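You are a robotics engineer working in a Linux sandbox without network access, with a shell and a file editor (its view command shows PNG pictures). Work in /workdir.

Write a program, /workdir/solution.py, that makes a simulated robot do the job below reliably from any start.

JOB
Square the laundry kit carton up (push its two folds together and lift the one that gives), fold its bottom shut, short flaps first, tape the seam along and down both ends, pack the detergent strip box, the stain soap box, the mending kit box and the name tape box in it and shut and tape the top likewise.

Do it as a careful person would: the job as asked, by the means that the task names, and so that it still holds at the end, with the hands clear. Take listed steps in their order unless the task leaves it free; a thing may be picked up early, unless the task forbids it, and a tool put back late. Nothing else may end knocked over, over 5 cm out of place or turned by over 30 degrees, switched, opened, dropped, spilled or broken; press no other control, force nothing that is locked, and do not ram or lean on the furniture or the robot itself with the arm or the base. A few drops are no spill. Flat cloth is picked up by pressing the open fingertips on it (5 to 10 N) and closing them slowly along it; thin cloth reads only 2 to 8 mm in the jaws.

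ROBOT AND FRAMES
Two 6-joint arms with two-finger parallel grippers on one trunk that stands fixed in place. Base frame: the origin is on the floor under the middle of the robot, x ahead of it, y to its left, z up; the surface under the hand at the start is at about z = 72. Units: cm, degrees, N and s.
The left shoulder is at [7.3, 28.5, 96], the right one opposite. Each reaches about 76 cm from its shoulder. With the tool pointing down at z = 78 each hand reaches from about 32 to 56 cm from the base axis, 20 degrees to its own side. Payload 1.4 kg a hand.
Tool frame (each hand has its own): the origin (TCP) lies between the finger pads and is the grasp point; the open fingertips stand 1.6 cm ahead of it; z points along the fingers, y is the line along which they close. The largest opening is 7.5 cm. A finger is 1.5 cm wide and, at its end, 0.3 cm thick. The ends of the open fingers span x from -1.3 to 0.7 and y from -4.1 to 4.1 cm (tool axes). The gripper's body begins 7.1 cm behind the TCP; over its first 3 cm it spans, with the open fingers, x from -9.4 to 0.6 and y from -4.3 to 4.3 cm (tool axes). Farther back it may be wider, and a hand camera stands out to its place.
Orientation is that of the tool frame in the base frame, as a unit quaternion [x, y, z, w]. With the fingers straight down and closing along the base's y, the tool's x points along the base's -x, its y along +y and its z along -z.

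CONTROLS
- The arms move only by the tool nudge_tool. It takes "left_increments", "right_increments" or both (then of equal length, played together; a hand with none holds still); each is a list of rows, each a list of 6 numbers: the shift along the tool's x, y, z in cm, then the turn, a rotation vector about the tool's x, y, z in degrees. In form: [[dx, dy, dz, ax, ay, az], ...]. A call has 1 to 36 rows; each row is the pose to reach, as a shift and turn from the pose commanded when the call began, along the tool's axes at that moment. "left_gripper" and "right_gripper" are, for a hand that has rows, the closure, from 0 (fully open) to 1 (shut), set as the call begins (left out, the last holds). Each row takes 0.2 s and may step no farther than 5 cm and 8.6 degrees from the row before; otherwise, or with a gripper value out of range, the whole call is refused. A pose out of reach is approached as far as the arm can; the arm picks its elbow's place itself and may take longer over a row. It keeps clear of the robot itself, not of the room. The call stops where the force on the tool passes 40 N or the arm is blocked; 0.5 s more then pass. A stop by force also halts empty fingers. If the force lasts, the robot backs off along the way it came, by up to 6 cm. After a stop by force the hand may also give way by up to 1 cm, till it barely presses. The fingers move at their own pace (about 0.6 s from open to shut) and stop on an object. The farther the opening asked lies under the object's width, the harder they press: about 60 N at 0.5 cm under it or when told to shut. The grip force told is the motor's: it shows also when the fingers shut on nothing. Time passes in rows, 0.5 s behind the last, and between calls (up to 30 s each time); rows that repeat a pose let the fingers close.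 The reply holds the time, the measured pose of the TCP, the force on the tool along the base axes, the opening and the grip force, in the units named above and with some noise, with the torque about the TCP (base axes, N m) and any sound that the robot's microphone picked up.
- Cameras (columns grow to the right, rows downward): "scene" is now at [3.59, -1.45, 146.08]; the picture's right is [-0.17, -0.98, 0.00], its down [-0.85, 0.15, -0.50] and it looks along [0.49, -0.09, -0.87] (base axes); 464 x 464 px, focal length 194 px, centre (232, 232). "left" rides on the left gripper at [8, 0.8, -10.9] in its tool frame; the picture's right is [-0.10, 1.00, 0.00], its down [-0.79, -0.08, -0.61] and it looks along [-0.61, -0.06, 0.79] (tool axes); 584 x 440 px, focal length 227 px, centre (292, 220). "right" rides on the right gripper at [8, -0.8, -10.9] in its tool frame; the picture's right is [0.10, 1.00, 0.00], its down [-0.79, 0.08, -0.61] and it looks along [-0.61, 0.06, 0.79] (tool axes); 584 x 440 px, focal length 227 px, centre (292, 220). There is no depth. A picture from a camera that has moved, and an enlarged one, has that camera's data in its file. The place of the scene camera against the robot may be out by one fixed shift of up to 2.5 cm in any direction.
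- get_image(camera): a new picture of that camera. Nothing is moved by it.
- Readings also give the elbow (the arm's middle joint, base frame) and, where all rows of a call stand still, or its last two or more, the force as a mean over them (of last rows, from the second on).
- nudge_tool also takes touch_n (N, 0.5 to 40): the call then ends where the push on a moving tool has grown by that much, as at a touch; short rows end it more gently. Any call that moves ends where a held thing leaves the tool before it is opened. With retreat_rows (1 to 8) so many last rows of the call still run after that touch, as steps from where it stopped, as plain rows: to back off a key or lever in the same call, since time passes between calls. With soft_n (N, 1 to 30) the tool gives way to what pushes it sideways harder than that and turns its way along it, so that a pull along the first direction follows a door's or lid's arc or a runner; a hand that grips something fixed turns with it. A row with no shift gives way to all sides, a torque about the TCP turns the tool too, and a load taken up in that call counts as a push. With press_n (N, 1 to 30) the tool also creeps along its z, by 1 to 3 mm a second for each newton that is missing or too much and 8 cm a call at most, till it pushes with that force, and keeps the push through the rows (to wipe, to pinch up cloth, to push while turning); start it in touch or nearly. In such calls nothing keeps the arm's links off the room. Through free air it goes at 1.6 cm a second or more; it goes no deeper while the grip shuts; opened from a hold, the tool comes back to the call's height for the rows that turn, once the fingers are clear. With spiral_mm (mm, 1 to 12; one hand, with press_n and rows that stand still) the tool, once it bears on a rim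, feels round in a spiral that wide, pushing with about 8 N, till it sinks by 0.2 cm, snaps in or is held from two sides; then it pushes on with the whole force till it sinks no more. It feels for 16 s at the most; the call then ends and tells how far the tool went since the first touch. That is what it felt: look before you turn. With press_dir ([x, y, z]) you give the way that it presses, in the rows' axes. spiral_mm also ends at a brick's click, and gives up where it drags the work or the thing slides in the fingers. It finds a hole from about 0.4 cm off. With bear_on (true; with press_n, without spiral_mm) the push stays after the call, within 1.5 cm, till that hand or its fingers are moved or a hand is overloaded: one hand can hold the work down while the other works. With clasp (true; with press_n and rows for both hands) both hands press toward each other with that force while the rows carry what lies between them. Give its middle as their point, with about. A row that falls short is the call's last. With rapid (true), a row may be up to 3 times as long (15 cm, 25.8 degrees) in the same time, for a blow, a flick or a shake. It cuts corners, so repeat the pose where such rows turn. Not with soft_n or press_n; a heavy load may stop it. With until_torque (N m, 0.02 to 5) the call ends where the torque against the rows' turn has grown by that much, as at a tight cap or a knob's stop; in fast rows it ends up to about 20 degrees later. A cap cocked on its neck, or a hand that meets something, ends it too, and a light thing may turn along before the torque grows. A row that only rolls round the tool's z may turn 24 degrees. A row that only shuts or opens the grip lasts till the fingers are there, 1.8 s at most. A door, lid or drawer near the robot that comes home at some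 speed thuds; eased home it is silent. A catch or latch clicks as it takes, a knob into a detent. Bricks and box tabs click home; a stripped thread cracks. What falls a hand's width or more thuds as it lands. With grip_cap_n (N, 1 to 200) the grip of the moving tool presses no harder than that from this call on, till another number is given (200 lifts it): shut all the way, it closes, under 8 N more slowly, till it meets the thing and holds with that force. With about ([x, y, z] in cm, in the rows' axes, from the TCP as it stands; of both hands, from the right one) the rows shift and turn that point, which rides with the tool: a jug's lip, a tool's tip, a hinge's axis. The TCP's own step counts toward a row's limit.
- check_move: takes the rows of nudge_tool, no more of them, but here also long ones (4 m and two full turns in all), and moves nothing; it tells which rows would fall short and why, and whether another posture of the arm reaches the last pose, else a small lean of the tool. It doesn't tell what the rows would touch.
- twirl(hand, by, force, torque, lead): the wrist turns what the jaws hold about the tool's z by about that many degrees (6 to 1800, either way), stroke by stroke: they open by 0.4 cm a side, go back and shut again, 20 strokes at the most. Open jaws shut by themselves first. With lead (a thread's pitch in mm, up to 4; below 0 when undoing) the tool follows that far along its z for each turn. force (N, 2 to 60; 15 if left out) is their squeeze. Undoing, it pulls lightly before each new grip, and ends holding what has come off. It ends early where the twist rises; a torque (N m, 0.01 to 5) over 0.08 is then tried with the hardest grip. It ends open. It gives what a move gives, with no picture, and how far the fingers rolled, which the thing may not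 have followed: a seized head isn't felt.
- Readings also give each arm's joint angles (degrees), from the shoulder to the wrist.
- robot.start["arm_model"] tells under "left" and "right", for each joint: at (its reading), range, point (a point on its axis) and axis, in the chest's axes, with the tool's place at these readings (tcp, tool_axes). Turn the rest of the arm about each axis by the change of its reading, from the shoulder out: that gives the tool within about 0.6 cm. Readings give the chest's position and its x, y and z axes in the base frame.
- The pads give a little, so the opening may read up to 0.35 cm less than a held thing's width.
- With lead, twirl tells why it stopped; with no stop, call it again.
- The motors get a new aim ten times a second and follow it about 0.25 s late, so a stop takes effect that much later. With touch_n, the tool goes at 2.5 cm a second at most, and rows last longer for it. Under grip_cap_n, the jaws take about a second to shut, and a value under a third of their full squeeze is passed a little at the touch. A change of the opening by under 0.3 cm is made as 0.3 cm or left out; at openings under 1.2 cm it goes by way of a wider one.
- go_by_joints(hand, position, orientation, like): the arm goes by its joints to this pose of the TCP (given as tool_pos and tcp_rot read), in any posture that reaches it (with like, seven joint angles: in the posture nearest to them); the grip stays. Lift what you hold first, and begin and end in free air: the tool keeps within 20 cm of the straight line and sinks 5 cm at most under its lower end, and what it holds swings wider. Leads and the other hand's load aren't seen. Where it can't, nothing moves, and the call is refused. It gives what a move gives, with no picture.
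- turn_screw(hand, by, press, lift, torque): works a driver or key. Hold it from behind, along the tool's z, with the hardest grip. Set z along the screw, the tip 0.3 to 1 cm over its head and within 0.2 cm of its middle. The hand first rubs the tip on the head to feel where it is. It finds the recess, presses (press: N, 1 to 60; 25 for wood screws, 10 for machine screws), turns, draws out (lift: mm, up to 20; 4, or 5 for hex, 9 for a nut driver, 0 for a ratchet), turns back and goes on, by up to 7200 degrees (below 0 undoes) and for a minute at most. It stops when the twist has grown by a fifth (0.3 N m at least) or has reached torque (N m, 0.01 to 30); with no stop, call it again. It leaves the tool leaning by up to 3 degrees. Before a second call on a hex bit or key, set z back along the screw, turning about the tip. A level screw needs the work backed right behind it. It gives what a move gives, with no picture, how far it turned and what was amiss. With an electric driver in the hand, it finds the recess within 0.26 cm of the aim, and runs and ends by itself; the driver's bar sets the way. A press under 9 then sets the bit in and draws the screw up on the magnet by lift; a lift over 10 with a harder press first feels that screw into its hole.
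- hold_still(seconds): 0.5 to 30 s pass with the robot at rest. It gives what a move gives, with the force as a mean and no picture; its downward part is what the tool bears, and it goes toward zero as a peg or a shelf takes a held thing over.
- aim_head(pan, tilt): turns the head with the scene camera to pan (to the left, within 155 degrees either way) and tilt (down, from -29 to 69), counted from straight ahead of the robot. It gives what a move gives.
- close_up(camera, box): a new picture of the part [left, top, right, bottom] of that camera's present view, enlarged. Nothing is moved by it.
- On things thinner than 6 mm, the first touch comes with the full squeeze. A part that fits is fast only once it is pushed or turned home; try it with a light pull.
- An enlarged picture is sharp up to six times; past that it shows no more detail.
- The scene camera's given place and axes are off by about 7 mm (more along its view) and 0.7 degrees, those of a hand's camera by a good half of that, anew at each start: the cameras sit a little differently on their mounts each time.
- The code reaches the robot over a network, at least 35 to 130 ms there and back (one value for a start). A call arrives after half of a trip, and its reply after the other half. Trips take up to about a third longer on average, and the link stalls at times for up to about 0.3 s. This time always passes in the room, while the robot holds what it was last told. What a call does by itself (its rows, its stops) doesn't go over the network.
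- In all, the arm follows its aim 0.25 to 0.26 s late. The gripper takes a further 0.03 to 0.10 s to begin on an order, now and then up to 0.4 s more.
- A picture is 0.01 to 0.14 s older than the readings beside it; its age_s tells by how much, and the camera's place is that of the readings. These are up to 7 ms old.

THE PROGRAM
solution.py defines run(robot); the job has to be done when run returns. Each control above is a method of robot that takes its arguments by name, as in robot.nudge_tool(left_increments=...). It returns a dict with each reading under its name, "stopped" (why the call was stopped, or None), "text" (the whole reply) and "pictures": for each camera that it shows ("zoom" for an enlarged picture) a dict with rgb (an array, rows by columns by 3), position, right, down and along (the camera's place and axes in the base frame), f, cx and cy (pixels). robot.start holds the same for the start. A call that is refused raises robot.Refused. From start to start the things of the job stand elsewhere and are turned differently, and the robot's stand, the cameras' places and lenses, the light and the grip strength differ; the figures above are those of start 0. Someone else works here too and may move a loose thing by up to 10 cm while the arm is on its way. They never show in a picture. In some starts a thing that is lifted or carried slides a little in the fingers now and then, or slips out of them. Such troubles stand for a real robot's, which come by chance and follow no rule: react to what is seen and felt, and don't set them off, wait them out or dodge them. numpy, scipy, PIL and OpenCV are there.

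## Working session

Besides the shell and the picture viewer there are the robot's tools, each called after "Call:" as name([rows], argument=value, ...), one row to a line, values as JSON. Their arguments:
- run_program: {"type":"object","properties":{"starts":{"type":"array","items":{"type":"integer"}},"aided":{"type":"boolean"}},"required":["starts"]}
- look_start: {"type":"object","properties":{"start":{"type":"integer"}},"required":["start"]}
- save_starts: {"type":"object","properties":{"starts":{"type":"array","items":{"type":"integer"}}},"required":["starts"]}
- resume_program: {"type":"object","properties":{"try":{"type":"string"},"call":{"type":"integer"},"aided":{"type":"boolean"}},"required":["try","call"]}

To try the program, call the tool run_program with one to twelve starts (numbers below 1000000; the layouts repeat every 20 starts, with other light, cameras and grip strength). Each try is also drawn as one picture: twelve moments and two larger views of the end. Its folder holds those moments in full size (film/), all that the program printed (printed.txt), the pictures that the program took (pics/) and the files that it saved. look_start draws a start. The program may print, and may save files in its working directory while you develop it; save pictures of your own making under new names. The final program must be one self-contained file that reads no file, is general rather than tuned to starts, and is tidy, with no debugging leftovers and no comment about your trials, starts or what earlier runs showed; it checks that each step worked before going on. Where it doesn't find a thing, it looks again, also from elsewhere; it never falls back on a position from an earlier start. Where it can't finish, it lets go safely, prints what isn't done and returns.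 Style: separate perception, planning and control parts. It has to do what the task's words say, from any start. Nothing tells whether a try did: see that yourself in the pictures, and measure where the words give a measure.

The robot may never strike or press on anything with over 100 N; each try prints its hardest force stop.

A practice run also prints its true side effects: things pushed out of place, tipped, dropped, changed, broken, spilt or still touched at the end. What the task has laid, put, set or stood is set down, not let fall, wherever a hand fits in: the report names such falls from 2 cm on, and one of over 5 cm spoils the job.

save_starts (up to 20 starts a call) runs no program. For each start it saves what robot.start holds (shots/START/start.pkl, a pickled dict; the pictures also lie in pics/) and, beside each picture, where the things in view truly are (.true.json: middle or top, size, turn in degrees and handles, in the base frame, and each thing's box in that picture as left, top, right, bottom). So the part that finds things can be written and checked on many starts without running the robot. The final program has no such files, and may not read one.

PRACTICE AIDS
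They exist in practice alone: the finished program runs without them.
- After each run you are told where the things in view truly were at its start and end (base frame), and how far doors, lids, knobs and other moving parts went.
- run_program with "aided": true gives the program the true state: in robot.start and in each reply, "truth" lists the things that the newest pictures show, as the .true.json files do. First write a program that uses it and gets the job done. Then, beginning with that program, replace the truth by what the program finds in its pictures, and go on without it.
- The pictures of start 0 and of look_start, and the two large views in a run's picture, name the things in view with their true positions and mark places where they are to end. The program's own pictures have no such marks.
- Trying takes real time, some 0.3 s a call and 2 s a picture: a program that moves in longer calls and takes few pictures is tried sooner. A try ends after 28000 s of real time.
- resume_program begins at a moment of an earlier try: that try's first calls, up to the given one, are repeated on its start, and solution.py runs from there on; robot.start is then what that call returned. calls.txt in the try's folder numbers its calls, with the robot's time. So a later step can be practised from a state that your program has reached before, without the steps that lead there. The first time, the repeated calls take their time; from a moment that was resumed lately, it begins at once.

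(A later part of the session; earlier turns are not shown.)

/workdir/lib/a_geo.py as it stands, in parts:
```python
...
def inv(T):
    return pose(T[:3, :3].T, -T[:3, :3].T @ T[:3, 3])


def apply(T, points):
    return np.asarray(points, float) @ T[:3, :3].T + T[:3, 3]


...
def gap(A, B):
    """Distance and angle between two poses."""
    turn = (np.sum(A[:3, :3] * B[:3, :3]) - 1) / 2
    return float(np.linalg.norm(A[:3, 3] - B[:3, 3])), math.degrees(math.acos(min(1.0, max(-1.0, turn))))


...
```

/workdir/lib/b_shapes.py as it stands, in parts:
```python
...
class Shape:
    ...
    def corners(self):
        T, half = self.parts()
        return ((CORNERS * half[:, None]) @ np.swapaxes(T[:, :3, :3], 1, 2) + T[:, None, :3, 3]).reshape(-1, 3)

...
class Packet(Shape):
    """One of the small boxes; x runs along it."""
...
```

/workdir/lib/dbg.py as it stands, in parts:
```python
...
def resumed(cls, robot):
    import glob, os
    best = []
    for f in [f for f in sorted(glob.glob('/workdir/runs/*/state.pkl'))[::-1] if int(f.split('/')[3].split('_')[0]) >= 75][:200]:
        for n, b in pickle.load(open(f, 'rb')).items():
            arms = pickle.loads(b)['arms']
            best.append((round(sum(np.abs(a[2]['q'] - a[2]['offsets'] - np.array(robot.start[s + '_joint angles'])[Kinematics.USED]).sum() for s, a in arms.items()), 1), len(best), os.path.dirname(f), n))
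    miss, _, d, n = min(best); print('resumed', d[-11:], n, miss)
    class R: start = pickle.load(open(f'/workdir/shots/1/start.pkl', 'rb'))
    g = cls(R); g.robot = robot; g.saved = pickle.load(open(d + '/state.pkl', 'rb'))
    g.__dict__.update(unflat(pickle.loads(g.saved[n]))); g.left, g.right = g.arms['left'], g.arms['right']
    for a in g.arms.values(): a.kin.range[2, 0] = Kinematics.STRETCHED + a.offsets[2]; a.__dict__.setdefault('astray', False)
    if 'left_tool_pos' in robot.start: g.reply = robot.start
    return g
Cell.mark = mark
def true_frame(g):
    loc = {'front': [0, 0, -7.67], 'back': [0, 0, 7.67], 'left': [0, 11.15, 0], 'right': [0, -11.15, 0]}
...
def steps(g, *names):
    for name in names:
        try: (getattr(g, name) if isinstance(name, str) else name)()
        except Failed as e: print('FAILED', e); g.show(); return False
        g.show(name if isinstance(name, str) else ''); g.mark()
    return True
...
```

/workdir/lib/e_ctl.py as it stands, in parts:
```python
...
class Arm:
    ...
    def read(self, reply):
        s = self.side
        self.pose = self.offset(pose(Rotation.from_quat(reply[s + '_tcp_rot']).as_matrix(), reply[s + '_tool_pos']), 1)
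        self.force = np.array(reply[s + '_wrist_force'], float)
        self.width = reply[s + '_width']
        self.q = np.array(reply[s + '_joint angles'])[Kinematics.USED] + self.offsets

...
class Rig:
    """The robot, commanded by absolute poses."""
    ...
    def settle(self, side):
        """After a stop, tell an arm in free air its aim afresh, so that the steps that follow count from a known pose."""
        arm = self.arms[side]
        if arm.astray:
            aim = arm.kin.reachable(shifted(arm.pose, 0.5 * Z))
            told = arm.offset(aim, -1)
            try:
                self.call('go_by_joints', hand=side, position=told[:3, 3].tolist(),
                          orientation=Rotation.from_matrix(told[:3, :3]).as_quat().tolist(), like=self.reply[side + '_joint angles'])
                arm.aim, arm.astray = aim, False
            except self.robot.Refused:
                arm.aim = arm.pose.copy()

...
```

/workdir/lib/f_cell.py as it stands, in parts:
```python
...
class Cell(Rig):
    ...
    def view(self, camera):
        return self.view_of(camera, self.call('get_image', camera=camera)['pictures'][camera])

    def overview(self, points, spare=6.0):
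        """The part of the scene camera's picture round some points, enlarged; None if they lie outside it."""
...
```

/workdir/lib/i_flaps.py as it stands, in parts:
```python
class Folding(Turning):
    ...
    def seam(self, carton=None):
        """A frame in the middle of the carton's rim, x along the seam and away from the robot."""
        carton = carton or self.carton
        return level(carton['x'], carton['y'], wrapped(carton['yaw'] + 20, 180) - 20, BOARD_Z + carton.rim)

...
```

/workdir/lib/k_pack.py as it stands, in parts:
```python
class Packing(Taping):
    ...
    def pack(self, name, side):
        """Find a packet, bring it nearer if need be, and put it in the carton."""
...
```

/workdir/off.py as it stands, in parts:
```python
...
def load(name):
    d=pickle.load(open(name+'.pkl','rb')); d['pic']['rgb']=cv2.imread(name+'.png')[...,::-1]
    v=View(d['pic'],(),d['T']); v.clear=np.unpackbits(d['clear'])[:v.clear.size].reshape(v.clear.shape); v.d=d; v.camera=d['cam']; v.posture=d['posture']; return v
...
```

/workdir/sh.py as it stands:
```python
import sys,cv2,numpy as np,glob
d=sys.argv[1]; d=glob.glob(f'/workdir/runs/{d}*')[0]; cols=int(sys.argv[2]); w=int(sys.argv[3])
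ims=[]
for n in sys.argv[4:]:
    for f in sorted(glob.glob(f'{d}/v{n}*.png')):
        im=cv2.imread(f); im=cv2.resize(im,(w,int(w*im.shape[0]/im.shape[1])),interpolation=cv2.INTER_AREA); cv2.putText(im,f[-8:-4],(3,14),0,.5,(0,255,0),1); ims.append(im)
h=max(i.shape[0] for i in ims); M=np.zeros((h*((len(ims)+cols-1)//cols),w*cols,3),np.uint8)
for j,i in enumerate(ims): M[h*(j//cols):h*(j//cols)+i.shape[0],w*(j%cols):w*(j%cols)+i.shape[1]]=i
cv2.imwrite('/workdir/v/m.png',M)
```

View /workdir/runs/089_start37/film.png

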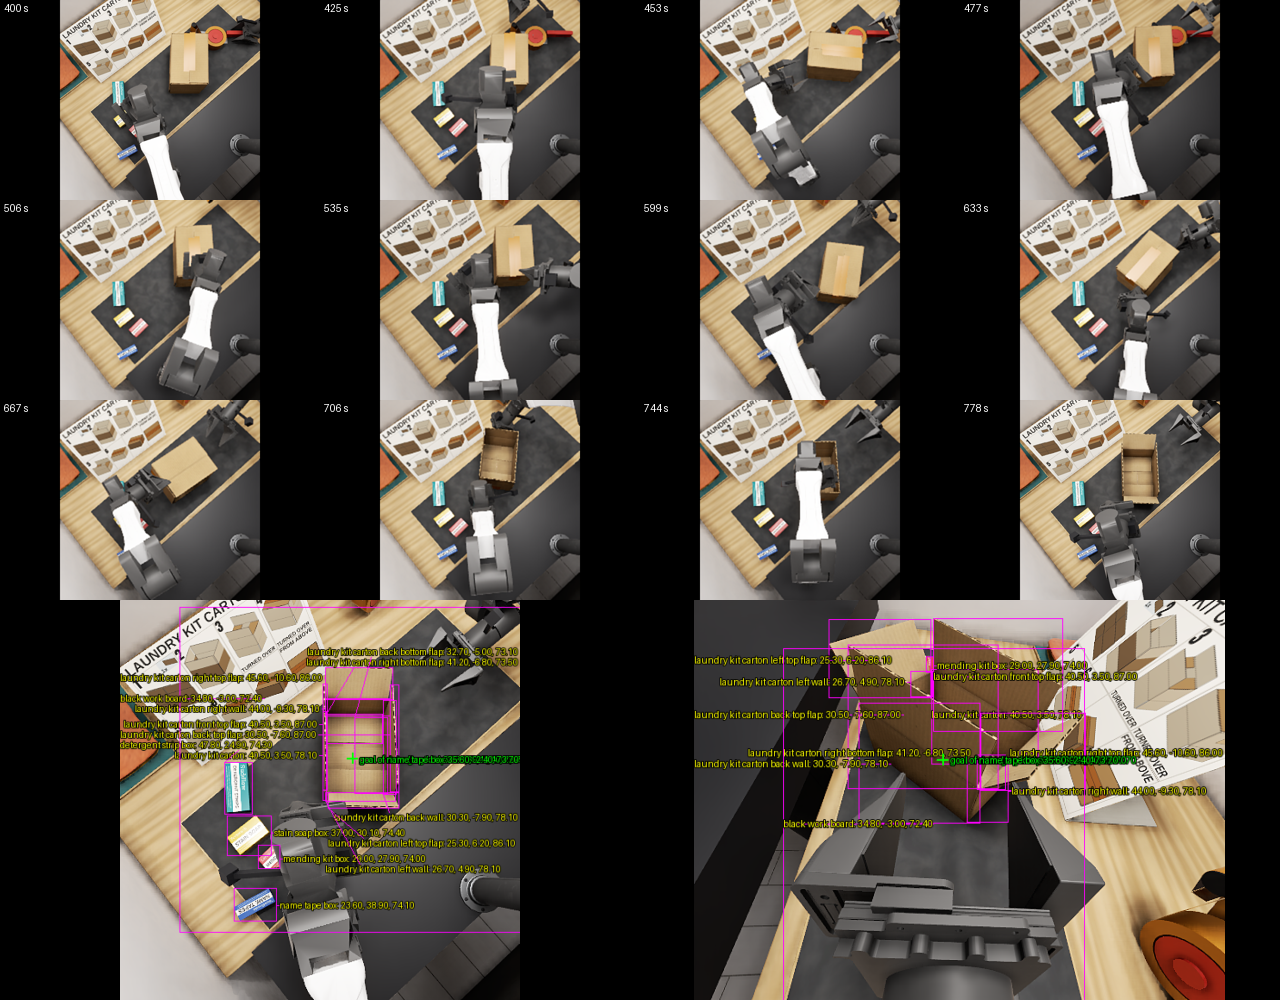

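```bash
cd /workdir; tail -12 runs/088_start37/calls.txt | cut -c1-150; head -3 runs/088_start37/calls.txt | cut -c1-200; grep -n "^#.* t=" runs/088_start37/printed.txt | cut -c1-120; head -1 runs/088_start37/printed.txt; tail -5 runs/089_start37/calls.txt | cut -c1-150;  grep -n "^#.* t=" runs/089_start37/printed.txt | cut -c1-120
```

```text
277 551.7 s nudge_tool
278 552.4 s nudge_tool
279 554.6 s nudge_tool
280 556.1 s nudge_tool
281 557.3 s nudge_tool
282 560.6 s nudge_tool
283 560.6 s close_up
284 560.7 s get_image
285 560.8 s get_image
286 566.7 s nudge_tool
287 570.9 s nudge_tool
288 573.1 s nudge_tool
1 5.5 s nudge_tool
2 5.5 s get_image
3 9.6 s nudge_tool
5:#225 t=414  true[35.8 -7.3 85.5] seam-42 top[-0.  0. -1.] Bb=90 Fb=90 Lw=92 Rb=92 Rw=92 | [35.4 -7.9 85.6] -43 
6:#229 t=420  true[35.8 -7.4 85.5] seam-42 top[-0. -0. -1.] Bb=90 Fb=90 Lb=102 Lw=92 Rb=92 Rw=92 | [35.1 -7.6 85.6] -43 
7:#254 t=477  true[ 37.  -11.2  85.5] seam-39 top[-0. -0. -1.] Bb=90 Fb=90 Ft=2 Lb=102 Lw=92 Rb=92 Rw=92 | [ 36.3 -11.8 
8:#281 t=557  true[ 37.3 -11.2  85.5] seam-38 top[ 0. -0. -1.] Bb=91 Fb=90 Lb=102 Lw=92 Rb=92 Rw=92 | [ 36.3 -11.8  85.6
9:#285 t=561  true[ 37.3 -11.2  85.5] seam-38 top[ 0. -0. -1.] Bb=91 Fb=90 Lb=102 Lw=92 Rb=92 Rw=92 | [ 36.5 -11.5  85.6
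resumed 087_start37 221 0.5
385 774.9 s nudge_tool
386 777.6 s nudge_tool
387 777.7 s close_up
388 777.7 s get_image
389 777.8 s get_image
66:#348 t=690  true[42.5 -7.6 78.1] seam80 top[-0.  0.  1.] Bt=6 Lb=98 Lw=92 Rb=91 Rw=92 | [42.  -8.1 78.1] 79 
68:#372 t=738  true[35.5 -2.2 78.1] seam-39 top[-0. -0.  1.] Bt=6 Fb=90 Lb=98 Lw=92 Rb=91 Rw=92 | [34.8 -2.3 78.1] -39 
80:#389 t=778  true[35.4 -2.2 78.1] seam-40 top[-0. -0.  1.] Bb=90 Bt=6 Lt=-31 Lw=92 Rb=90 Rt=-32 Rw=92 | [34.5 -2.7 78.
```

```bash
cd /workdir; python3 - <<'E'
import re
p='lib/dbg.py'; s=open(p).read()
s=s.replace("""    if 'left_tool_pos' in robot.start: g.reply = robot.start
""","""    if 'left_tool_pos' in robot.start: g.reply = robot.start
    if miss > 3:
        for a in g.arms.values(): a.read(robot.start); a.astray = True
""")
open(p,'w').write(s)
p='lib/e_ctl.py'; s=open(p).read()
s=s.replace("""        if arm.astray:
""","""        if arm.astray or (arm.load is None and gap(arm.aim, arm.pose)[0] > 2.2):
""")
open(p,'w').write(s)
E
cat > lib/x3.py <<'E'
def run(robot):
    g=resumed(Packing,robot); Rig.VERBOSE=False; g.body=0
    def pk(n):
        g.pack(n,'left')
        g.view('left'); g.overview(g.carton.corners(),2)
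        C=true_frame(g); S=g.seam()
        for k,t in g.truth.items():
            if k in Packet.KINDS: print('    ',k[:6],apply(inv(S),t['centre']).round(1), t.get('turn'))
    steps(g,*[lambda n=n: pk(n) for n in Packet.KINDS])
E
./mk a_ b_ c_ d_ e_ f_ g_ h_ i_ j_ k_ dbg x3; python3 - <<'E'
import json,glob
f=sorted(glob.glob('/workdir/shots/1/pics/*scene*.true.json'))[0]
d=json.load(open(f)); 
for t in (d if isinstance(d,list) else d.get('things',d)):
    if 'box' in t['name']: print(t)
E
```

```text
{'name': 'detergent strip box', 'centre': [41.5, 12.1, 74.3], 'size': [12.0, 5.5, 2.8], 'yaw': -155.0, 'tilt': 0, 'foot_top_z': [72.9, 75.7], 'box': [147, 179, 192, 240]}
{'name': 'stain soap box', 'centre': [26.6, 25.6, 74.4], 'size': [8.5, 5.2, 3.0], 'yaw': -90.0, 'tilt': 0, 'foot_top_z': [72.9, 75.9], 'box': [77, 260, 123, 288]}
{'name': 'mending kit box', 'centre': [29.8, 14.7, 74.0], 'size': [8.0, 5.0, 2.2], 'yaw': -103.0, 'tilt': 0, 'foot_top_z': [72.9, 75.1], 'box': [132, 245, 175, 278]}
{'name': 'name tape box', 'centre': [19.8, 24.6, 74.1], 'size': [9.0, 3.4, 2.4], 'yaw': 100.0, 'tilt': 0, 'foot_top_z': [72.9, 75.3], 'box': [79, 294, 125, 313]}
```

Call:
resume_program(try="089_start37", call=389, aided=true)

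```text
start 37: the program ran to its end; ended at 837 s after 28 calls; force stops 1, the hardest at 42 N; side effects: none; picture: runs/090_start37/film.png
truly, at the start (base frame, cm): laundry kit carton middle [33.6, 5.5, 73.1], turned -89.0 degrees; detergent strip box middle [47.8, 25.0, 74.3], turned 145.0 degrees; laundry kit carton inside top [29.1, 5.4, 80.7], turned -89.0 degrees; stain soap box middle [36.9, 30.1, 74.4], turned -92.0 degrees; mending kit box middle [29.0, 27.9, 74.0], turned -86.0 degrees; name tape box middle [23.6, 39.0, 74.1], turned 78.0 degrees; laundry kit carton back bottom flap middle [25.0, -9.7, 74.0], turned to 0.0 degrees (shut 90.0, open 0.0); laundry kit carton front bottom flap middle [24.7, 5.3, 73.1], turned to 0.0 degrees (shut 90.0, open 0.0); laundry kit carton back wall middle [33.9, -9.5, 74.0], turned to 178.0 degrees (shut 90.0, open 0.0); black work board middle [34.8, -3.0, 72.4], turned -89.0 degrees; laundry kit carton left bottom flap middle [25.0, 8.8, 73.7], turned to 0.0 degrees (shut 90.0, open 0.0); laundry kit carton left wall middle [33.5, 9.0, 73.7], turned to 2.0 degrees (shut 90.0, open 0.0); laundry kit carton back top flap middle [42.8, -9.3, 74.0], turned to 0.0 degrees (shut 90.0, open 0.0); laundry kit carton front top flap middle [42.4, 5.7, 73.1], turned to 0.0 degrees (shut 90.0, open 0.0); laundry kit carton left top flap middle [42.0, 9.2, 73.7], turned to 0.0 degrees (shut 90.0, open 0.0); red tape gun middle [35.9, -35.9, 75.8], turned 1.0 degrees
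truly, at the end (base frame, cm): laundry kit carton middle [40.5, 3.5, 78.1], turned -39.0 degrees; detergent strip box middle [39.9, -2.5, 75.0], turned 138.0 degrees; stain soap box middle [53.0, 30.3, 74.1], turned -59.0 degrees; mending kit box middle [29.0, 27.9, 74.0], turned -86.0 degrees; name tape box middle [23.6, 38.9, 74.1], turned 78.0 degrees; laundry kit carton back top flap middle [30.5, -7.6, 87.0], turned to 5.9 degrees (shut 90.0, open 0.0); laundry kit carton front top flap middle [40.5, 3.5, 87.0], turned to 1.4 degrees (shut 90.0, open 0.0); laundry kit carton right top flap middle [45.6, -10.6, 86.0], turned to -32.1 degrees (shut 90.0, open 0.0); laundry kit carton left top flap middle [25.3, 6.2, 86.1], turned to -31.4 degrees (shut 90.0, open 0.0); laundry kit carton back wall middle [30.3, -7.9, 78.1], turned to 87.7 degrees (shut 90.0, open 0.0); laundry kit carton right wall middle [44.0, -9.3, 78.1], turned to 92.3 degrees (shut 90.0, open 0.0); laundry kit carton left wall middle [26.8, 4.9, 78.1], turned to 92.3 degrees (shut 90.0, open 0.0); laundry kit carton back bottom flap middle [32.7, -5.0, 73.1], turned to 90.3 degrees (shut 90.0, open 0.0); laundry kit carton front bottom flap middle [38.1, 0.6, 73.1], turned to 90.2 degrees (shut 90.0, open 0.0); laundry kit carton right bottom flap middle [41.2, -6.8, 73.5], turned to 90.0 degrees (shut 90.0, open 0.0); laundry kit carton left bottom flap middle [29.6, 2.4, 74.0], turned to 98.4 degrees (shut 90.0, open 0.0)
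truly, parts that move: laundry kit carton back bottom flap turns from 90 (shut) to 0 (open) degrees: 0 at the start, 0 to 90.5 on the way, 90.3 at the end; laundry kit carton front bottom flap turns from 90 (shut) to 0 (open) degrees: 0 at the start, 0 to 90.4 on the way, 90.2 at the end; laundry kit carton back wall turns from 90 (shut) to 0 (open) degrees: 178 at the start, 87.6 to 178 on the way, 87.7 at the end; laundry kit carton left bottom flap turns from 90 (shut) to 0 (open) degrees: 0 at the start, 0 to 101.6 on the way, 98.4 at the end; laundry kit carton left wall turns from 90 (shut) to 0 (open) degrees: 2 at the start, 2 to 92.4 on the way, 92.3 at the end; laundry kit carton back top flap turns from 90 (shut) to 0 (open) degrees: 0 at the start, 0 to 18.7 on the way, 5.9 at the end; laundry kit carton front top flap turns from 90 (shut) to 0 (open) degrees: 0 at the start, -14.3 to 4.7 on the way, 1.4 at the end; laundry kit carton left top flap turns from 90 (shut) to 0 (open) degrees: 0 at the start, -59.4 to 1.1 on the way, -31.4 at the end
resumed 089_start37 389 0.0
  pack deter 1.6 (0, -2.6, 12, 7)
  stow [-2.6 12.  13.   3.8] depth -0.1
     deterg [ 3.9  3.7 -8.2] None
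     stain  [-19.5  26.6  -8.8] None
     mendin [-24.1  19.7  -9.2] None
     name t [-35.4  24.5  -9.1] None
#404 t=811  true[35.4 -2.2 78.1] seam-40 top[0. 0. 1.] Bb=90 Bt=6 Fb=90 Lb=98 Lt=-31 Lw=92 Rt=-32 Rw=92 | [34.5 -2.7 78.1] -41 short+=-30 short-=-31 long-=6
  pack stain 1.5 (0, 0, 12, 0)
#414 L p=-11.1,33.2,1.1 c=-11.1,33.2,1.1 F=-1,-1,-1 w=4.59  STOP in row 10 (left hand): the held thing left the tool; the comma
FAILED what the left hand held has slipped out
#417 t=837  true[35.4 -2.2 78.1] seam-40 top[0. 0. 1.] Bb=90 Bt=6 Fb=90 Lb=98 Lt=-31 Lw=92 Rb=90 Rt=-32 Rw=92 | [34.5 -2.7 78.1] -41 short+=-30 short-=-31 long-=6
```

```bash
cd /workdir; tail -14 runs/090_start37/calls.txt; ls runs/090_start37 runs/090_start37/film; python3 sh.py 090 3 420 403 404 407 408
```

```text
404 811.3 s close_up
405 812.4 s go_by_joints
406 816.7 s nudge_tool
407 816.7 s get_image
408 816.8 s close_up
409 821.5 s nudge_tool
410 822.5 s nudge_tool
411 824.5 s nudge_tool
412 828.2 s nudge_tool
413 829.6 s nudge_tool
414 832.1 s nudge_tool
415 833.0 s nudge_tool
416 833.8 s go_by_joints
417 837.0 s nudge_tool
runs/090_start37:
calls.txt
film
film.png
pics
printed.txt
solution.py
state.pkl
v391l.pkl
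v391l.png
v392s.pkl
v392s.png
v403l.pkl
v403l.png
v404s.pkl
v404s.png
v407l.pkl
v407l.png
v408s.pkl
v408s.png

runs/090_start37/film:
00_561s.png
01_593s.png
02_593s.png
03_627s.png
04_661s.png
05_696s.png
06_696s.png
07_734s.png
08_775s.png
09_817s.png
10_817s.png
11_837s.png
```

View /workdir/runs/090_start37/film.png

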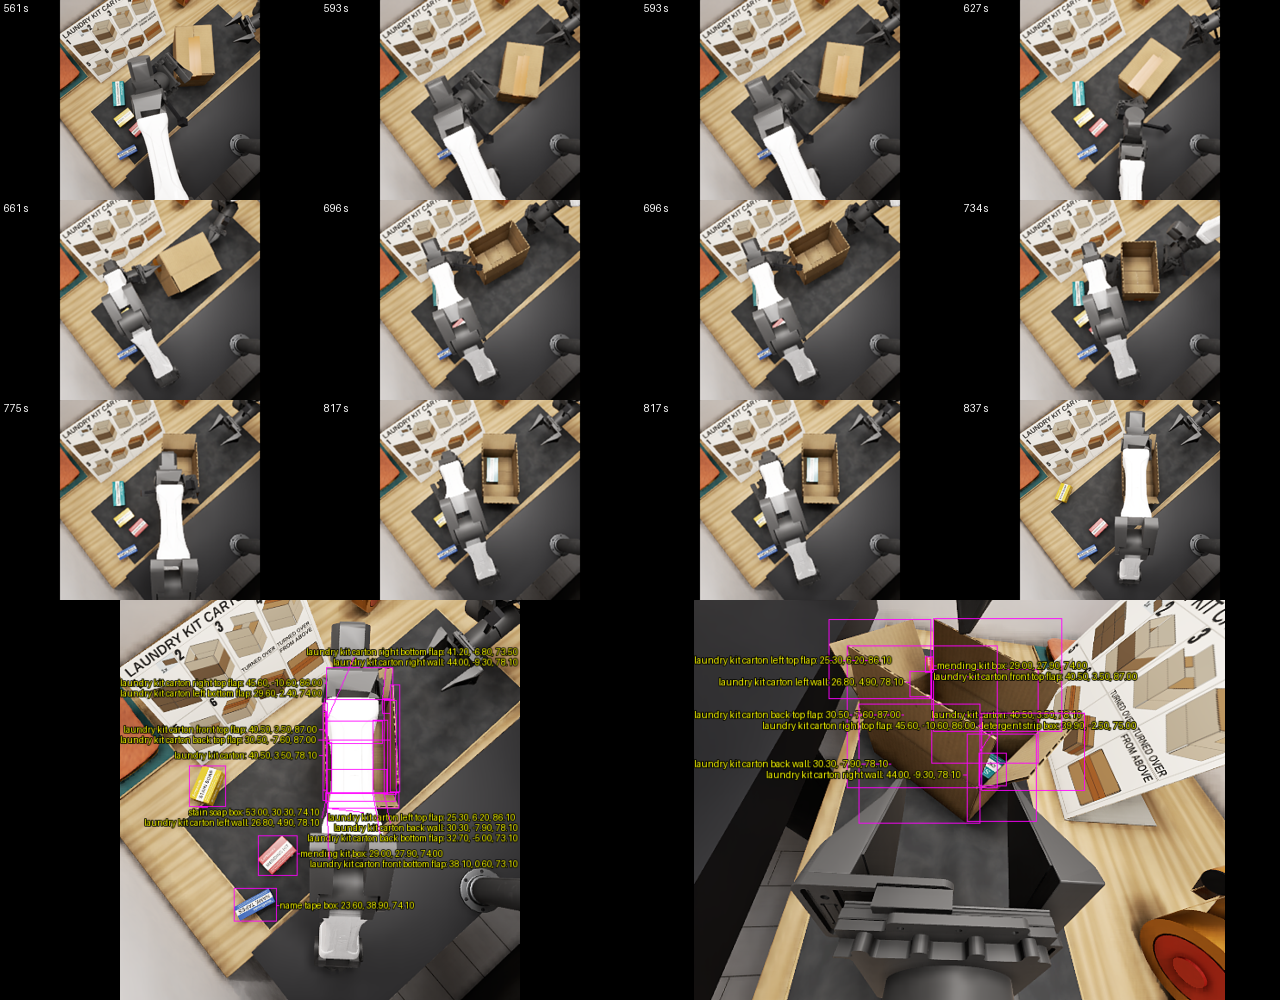

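```bash
cd /workdir; cat lib/c_see.py
```

```text
# ======================================================================================
# Perception: pictures, and models fitted to their edges
# ======================================================================================

def band(value, low, high, soft):
    return np.clip(np.minimum(value - low, high - value) / soft + 0.5, 0, 1)


def camera_pose(picture):
    return pose(squared(np.column_stack([picture['right'], picture['down'], picture['along']])), picture['position'])


def hidden(eye, points, T, half):
    """Which points lie behind one of some boxes, seen from the eye."""
    origin = (eye - T[:, :3, 3])[:, None] @ T[:, :3, :3]
    way = unit(points - eye) @ T[:, :3, :3] + 1e-9
    a, b = (0.03 - half[:, None] - origin) / way, (half[:, None] - 0.03 - origin) / way
    enter, leave = np.minimum(a, b).max(-1), np.maximum(a, b).min(-1)
    return ((enter < leave) & (enter > 0) & (enter < np.linalg.norm(points - eye, axis=-1) - 0.25)).any(0)


class View:
    """A picture with its camera; `robot` lists clusters of balls that may hide things."""
    TURNS = 16
    DOUBT = np.array([0.2, 0.2, 0.2, 0.4, 0.4, 0.4])

    def __init__(self, picture, robot=(), T=None):
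        self.rgb = np.ascontiguousarray(picture['rgb'], dtype=np.uint8)
        self.T = camera_pose(picture) if T is None else T
        self.f, self.centre = picture['f'], np.array([picture['cx'], picture['cy']]) - 0.5
        self.size = np.array(self.rgb.shape[1::-1])
        self.tone = cv2.GaussianBlur(np.log(self.rgb.astype(np.float32) + 40), (0, 0), 0.7)
        grid = np.stack(np.meshgrid(*(np.arange(1.5, n, 4) for n in self.size)), -1)
        covered = hidden(self.T[:3, 3], self.T[:3, 3] + 500 * self.rays(grid.reshape(-1, 2)), PLATFORM.T[None], PLATFORM.half[None])
        self.clear = cv2.resize((~covered).reshape(grid.shape[:2]).astype(np.uint8), self.rgb.shape[1::-1])
        for balls in robot:
            self.blot(balls)
        self.clear = cv2.erode(self.clear, np.ones((7, 7), np.uint8), borderValue=0)
        self.doubt = self.DOUBT
        self.coupling = None
        self.cache, self.maps = {}, {}

    def blot(self, balls):
        ring = np.array([[cos(a), sin(a), 0] for a in range(0, 360, 30)])
        p = apply(inv(self.T), balls[:, :3])
        ahead = p[:, 2] > 1.5
        if ahead.any():
            p = (p[ahead, None] + ring * balls[ahead, 3, None, None] * 1.1).reshape(-1, 3)
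            pixels = np.clip(p[:, :2] / p[:, 2:] * self.f + self.centre, -4000, 4000)
            cv2.fillConvexPoly(self.clear, cv2.convexHull(pixels.astype(np.int32)), 0)

    def project(self, points, T=None):
        p = apply(inv(self.T if T is None else T), points)
        return p[..., :2] / np.maximum(p[..., 2:], 1e-3) * self.f + self.centre

    def look_up(self, image, pixels, *layer):
        u = np.clip(np.rint(pixels), 0, self.size - 1).astype(int)
        return image[(*layer, u[..., 1], u[..., 0])]

    def rays(self, pixels):
        d = (np.asarray(pixels, float) - self.centre) / self.f
        return unit(np.concatenate([d, np.ones(d.shape[:-1] + (1,))], -1)) @ self.T[:3, :3].T

    def shows(self, points):
        """Which points are in the picture and not behind the robot."""
        return self.look_up(self.clear, self.project(points)) > 0

    def scale(self, point):
        """Pixels per cm at a point."""
        return self.f / max(np.linalg.norm(np.asarray(point) - self.T[:3, 3]), 5.0)

    def colour(self, names):
        """For each pixel, how well it has one of the named colours (0 to 1)."""
        if 'hsv' not in self.cache:
            rgb = cv2.GaussianBlur(self.rgb.astype(np.float32), (0, 0), 0.8) + 1
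            top = rgb.max(-1)
            grey = rgb[(rgb.min(-1) > 0.75 * top) & (top > 35) & (top < 245)]
            if len(grey) > 500:
                rgb /= np.median(grey / grey.mean(1, keepdims=True), 0)
            self.cache['hsv'] = cv2.split(cv2.cvtColor(rgb / 255, cv2.COLOR_RGB2HSV))
        hue, sat, val = self.cache['hsv']
        for name in names:
            if name not in self.cache:
                (h0, h1), sats, vals = PALETTE[name]
                self.cache[name] = (band((hue - h0 + 20) % 360 - 20, 0, h1 - h0, 5) if h1 > h0 else 1) * \
                    band(sat, *sats, 0.08) * band(val, *vals, 0.06)
        return np.max([self.cache[name] for name in names], 0)

    def evidence(self, colours, reach):
        """Maps (0 to 255), one for each way that an outline's outside can face, of an edge within `reach` pixels that has
        the colours on its inside; the last map is that of the colours."""
        key = (colours, reach)
        if key not in self.maps:
            if 'edges' not in self.cache:
                gx, gy = (cv2.Sobel(self.tone, cv2.CV_32F, i, 1 - i, scale=0.125) for i in (1, 0))
                xx, yy, xy = (gx * gx).sum(-1), (gy * gy).sum(-1), (gx * gy).sum(-1)
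                size = np.sqrt((xx - yy) ** 2 + 4 * xy * xy) + 1e-9
                self.cache['edges'] = np.clip((np.sqrt(size) - 0.012) / 0.05, 0, 1), (xx - yy) / size, 2 * xy / size
            strength, c2, s2 = self.cache['edges']
            inside, maps = self.colour(colours), []
            disc = cv2.getStructuringElement(cv2.MORPH_ELLIPSE, (2 * reach + 1,) * 2)
            for angle in np.arange(self.TURNS) * 360 / self.TURNS:
                fitting = np.clip((c2 * cos(2 * angle) + s2 * sin(2 * angle) - 0.6) / 0.25, 0, 1)
                behind = np.roll(inside, (round(3 * sin(angle)), round(3 * cos(angle))), (0, 1))
                edges = cv2.blur((strength * fitting * behind).astype(np.float32), (3, 3))
                maps.append(cv2.blur(cv2.dilate(np.minimum(1.5 * edges, 1), disc), (reach | 1,) * 2))
            self.maps = {**dict(list(self.maps.items())[-1:]), key: (255 * np.array(maps + [inside])).astype(np.uint8)}
        return self.maps[key]

    def edges(self, pixels, normals, reach):
        """How far along each normal the nearest clear edge lies, and how clear it is."""
        steps = np.arange(-reach - 2, reach + 3, dtype=np.float32)
        across = pixels[:, None] + normals[:, None] * steps[:, None]
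        profile = 0
        for side in (-2.5, -1.2, 0, 1.2, 2.5):
            grid = (across + side * normals[:, None, ::-1] * [1, -1]).astype(np.float32)
            profile = profile + cv2.remap(self.tone, grid, None, cv2.INTER_LINEAR, borderMode=cv2.BORDER_REPLICATE) / 5
        slope = np.linalg.norm(profile[:, 2:] - profile[:, :-2], axis=-1) / 2
        a, b, c = slope[:, :-2], slope[:, 1:-1], slope[:, 2:]
        clear = np.clip(b - 0.008, 0, None) / (b + 0.04) * ((b >= a) & (b > c))
        best = np.arange(len(pixels)), np.argmax(clear * np.exp(-(steps[2:-2] / reach) ** 2), 1)
        fine = (a[best] - c[best]) / (2 * np.minimum(a[best] + c[best] - 2 * b[best], -1e-6))
        return steps[2:-2][best[1]] + np.clip(fine, -0.5, 0.5), clear[best]


PALETTE = {'dark': ((0, 0), (-1, 0.3), (-1, 0.52)),
           'card': ((22, 48), (0.27, 0.8), (0.1, 2)),
           'amber': ((20, 44), (0.62, 2), (0.12, 2)),
           'red': ((340, 372), (0.22, 2), (0.15, 2)),
           'yellow': ((43.5, 66), (0.33, 2), (0.15, 2)),
           'teal': ((165, 198), (0.22, 2), (0.1, 2)),
           'blue': ((208, 240), (0.28, 2), (0.12, 2))}

BOX_EDGES = [(axis, (axis + 1) % 3, (axis + 2) % 3, a, b) for axis in range(3) for a in (-1, 1) for b in (-1, 1)]


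class Outline:
    """Points on the edges and faces of a shape that a view shows; they ride on the shape's parts."""

    def __init__(self, shape, view, others=(), spacing=1.0, whole=False):
        T, half = shape.parts()
        eye, step = view.T[:3, 3], shape.SPACING * spacing
        rings, edges, faces = shape.rings(), [], []
        for i in set(range(len(T))) - {ring[0] for ring in rings}:
            local, h = apply(inv(T[i]), eye), half[i]
            for k, m, n, a, b in BOX_EDGES:
                facing = int(a * local[m] > h[m]) + int(b * local[n] > h[n])
                if h[k] > 0.5 and (facing == 1 or (facing == 2 and min(h[m], h[n]) > 0.5)):
                    count = max(1, round(2 * h[k] / step))
                    rows = np.zeros((count, 10))
                    rows[:, 1 + k] = (np.arange(count) + 0.5) / count * 2 * (h[k] - 0.2) - (h[k] - 0.2)
                    rows[:, 0], rows[:, 1 + m], rows[:, 1 + n], rows[:, 4 + k] = i, a * h[m], b * h[n], 1
                    rows[:, 7 + m], rows[:, 7 + n] = a * h[m], b * h[n]
                    edges.append(rows)
            k = int(np.argmin(h))
            grid = np.array([[a, b] for a in (-0.7, 0, 0.7) for b in (-0.7, 0, 0.7)])
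            faces.append(np.column_stack([np.full(9, i), np.insert(grid, k, np.sign(local[k]), 1) * h]))
        for i, height, radius in rings:
            angles = np.linspace(0, 360, round(6.3 * radius / step), endpoint=False)
            edges.append([[i, radius * cos(a), radius * sin(a), height, -sin(a), cos(a), 0, cos(a), sin(a), 0] for a in angles])
        hiding = [np.concatenate(each) for each in zip((T, half), *(other.parts() for other in others))]

        def visible(rows):
            points = self.on(T, rows)
            return rows[~hidden(eye, points, *hiding) & (whole | view.shows(points))]

        self.edge, self.face = visible(np.vstack(edges)), visible(np.vstack(faces))
        self.points, self.inner = self.on(T, self.edge), self.on(T, self.face)
        turn = T[self.edge[:, 0].astype(int), :3, :3]
        self.along, self.out = ((turn @ self.edge[:, k:k + 3, None])[..., 0] for k in (4, 7))
        self.pixels = view.project(self.points)
        self.normals = self.facing(view, self.points, self.along, unit(self.out))

    @staticmethod
    def on(T, rows):
        T = T[rows[:, 0].astype(int)]
        return (T[:, :3, :3] @ rows[:, 1:4, None])[..., 0] + T[:, :3, 3]

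    @staticmethod
    def facing(view, points, along, out):
        pixels = view.project(points)
        normals = unit((view.project(points + 0.1 * along) - pixels + 1e-9)[..., ::-1] * [1, -1])
        return normals * np.where(((view.project(points + 0.1 * out) - pixels) * normals).sum(-1, keepdims=True) < 0, -1, 1)


def agreement(shape, views, within, shifts=np.zeros((1, 3)), others=(), spacing=1.5, parts=None):
    """For each shift of a shape, the evidence summed over its visible points, and their number."""
    total, count = np.zeros(len(shifts)), np.zeros(len(shifts))
    for view in views:
        line = Outline(shape, view, others, spacing, whole=True)
        reach = int(np.clip(2 ** round(math.log2(within * view.scale(shape.foot[:3, 3]))), 1, 16))
        maps = view.evidence(shape.COLOURS, reach)
        turn = np.rint(np.arctan2(line.normals[:, 1], line.normals[:, 0]) * View.TURNS / (2 * np.pi)).astype(int) % View.TURNS
        layers, points = np.concatenate([turn, np.full(len(line.inner), View.TURNS)]), np.vstack([line.points, line.inner])
        if parts is not None:
            chosen = np.isin(np.concatenate([line.edge[:, 0], line.face[:, 0]]), parts)
            layers, points = layers[chosen], points[chosen]
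        pixels = view.project(points + shifts[:, None])
        seen = view.look_up(view.clear, pixels)
        total += (view.look_up(maps, pixels, layers) * seen).sum(1) / 255
        count += seen.sum(1)
    return total, count


def quality(shape, views, within=0.25, others=(), parts=None):
    """The mean evidence for a shape where it stands."""
    total, count = agreement(shape, views, within, others=others, spacing=1.0, parts=parts)
    return float(total[0] / (count[0] + 8))


def search(shape, views, span, turn, step, within=None, others=(), keep=1):
    """The likeliest places for a shape within `span` cm (along its own x and y) and `turn` degrees of where it is."""
    axes = [np.linspace(-s, s, 2 * math.ceil(s / step) + 1) for s in np.broadcast_to(span, 2)]
    shifts = np.stack([*np.meshgrid(*axes), np.zeros((len(axes[1]), len(axes[0])))], -1).reshape(-1, 3) @ shape.foot[:3, :3].T
    radius = np.linalg.norm(shape.bounds()[1][:2])
    yaws = shape['yaw'] + np.linspace(-turn, turn, 2 * math.ceil(math.radians(turn) * radius / step / 1.5) + 1)
    merit = []
    for yaw in yaws:
        total, count = agreement(shape.changed(yaw=yaw), views, within or 0.7 * step, shifts, others, 2.0)
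        merit.append(total - 0.35 * count)
    merit, found = np.array(merit), []
    for _ in range(keep):
        i, j = np.unravel_index(np.argmax(merit), merit.shape)
        found.append(shape.changed(x=shape['x'] + shifts[j, 0], y=shape['y'] + shifts[j, 1], yaw=yaws[i]))
        near = np.hypot(np.radians(yaws - yaws[i])[:, None] * radius / 1.5, np.linalg.norm(shifts - shifts[j], axis=1))
        merit[near < 2.5 * step] = -np.inf
    return found


def corrected(T, error):
    """A camera's pose after a shift and a turn, both along the base's axes."""
    return pose(spun(error[3:]) @ T[:3, :3], T[:3, 3] + error[:3])


def refine(shapes, doubts, views, reaches=(8, 6, 4, 3, 2), others=(), common=(), errors=None):
    """Fit shapes to the edges in the views, each camera giving way within its doubt.

    `doubts` names each shape's free parameters with their spreads. `common` holds the spreads of errors that act on
    the cameras through their `coupling`. Returns the shapes, those errors and each camera's whole error."""
    free = [(i, name, spread) for i, doubt in enumerate(doubts) for name, spread in doubt.items()]
    spreads = np.concatenate([[spread for *_, spread in free], common] + [view.doubt for view in views])
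    shared, n = slice(len(free), len(free) + len(common)), len(spreads)
    maps = np.zeros((len(views), 6, n))
    for v, view in enumerate(views):
        maps[v, :, shared.stop + 6 * v:shared.stop + 6 * v + 6] = np.eye(6)
        if len(common):
            maps[v, :, shared] = view.coupling
    change, given = np.zeros(n), [view.T for view in views]
    if errors is not None:
        change[shared.stop:] = np.ravel(errors)

    def moved():
        now = [shape.changed() for shape in shapes]
        for (i, name, _), amount in zip(free, change):
            now[i].values[name] += amount
        return now

    for reach in reaches:
        now = moved()
        nudged = [now[i].changed(**{name: now[i][name] + 0.05}).parts()[0] for i, name, _ in free]
        rows, offsets, weights = [np.zeros((0, n))], [[]], [[]]
        for view, T, to_camera in zip(views, given, maps):
            view.T = corrected(T, to_camera @ change)
            for i, shape in enumerate(now):
                line = Outline(shape, view, [*now[:i], *now[i + 1:], *others])
                if not len(line.points):
                    continue

                def slope(points):
                    return ((view.project(points) - line.pixels) * line.normals).sum(-1) / 0.05

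                turns = np.cross(math.radians(0.05) * np.eye(3)[:, None], line.points - view.T[:3, 3])
                J = np.vstack([slope(line.points - 0.05 * np.eye(3)[:, None]), slope(line.points - turns)]).T @ to_camera
                for k in range(len(free)):
                    if free[k][0] == i:
                        J[:, k] = slope(Outline.on(nudged[k], line.edge))
                offset, clear = view.edges(line.pixels, line.normals, reach)
                own = view.look_up(view.colour(shape.COLOURS), line.pixels + line.normals * (offset[:, None] - 2.5))
                rows.append(J)
                offsets.append(offset)
                weights.append(clear * (0.15 + 0.85 * own))
            view.T = T
        J, offset, weight, step = np.vstack(rows), np.concatenate(offsets), np.concatenate(weights), np.zeros(n)
        for scale in (1.0, 0.6, 0.35, 0.3):
            width = max(scale * reach, 0.8)
            w = weight / (1 + ((offset - J @ step) / width) ** 2) ** 2 / (2 + width * width)
            step = np.linalg.solve((J.T * w) @ J + np.diag(spreads ** -2.0), (J.T * w) @ offset - change / spreads ** 2)
        change += step
    return moved(), change[shared], maps @ change


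def scan(shape, name, values, views, parts=None):
    """The shape with that value of one parameter which the views bear out best."""
    tries = [shape.changed(**{name: value}) for value in values]
    sums = [agreement(each, views, 0.35, spacing=1.0, parts=parts) for each in tries]
    return tries[int(np.argmax([total[0] - 0.4 * count[0] for total, count in sums]))]


def fitted(shape, views, span, turn, others=(), **doubts):
    """A shape found within `span` cm and `turn` degrees of where it is expected, and the quality of the fit."""
    step = min(1.6, 1.6 * shape.SPACING)
    shape = search(shape, views, span, turn, step, others=others)[0]
    shape = search(shape, views, step, min(turn, 8), step / 3, others=others)[0]
    given = [view.T for view in views]
    (shape,), _, errors = refine([shape], [dict(x=1, y=1, yaw=4, **doubts)], views, (6, 5, 4, 3, 2), others)
    for view, error in zip(views, errors):
        view.T = corrected(view.T, error)
    rating = quality(shape, views, others=others)
    for view, T in zip(views, given):
        view.T = T
    return shape, rating
```

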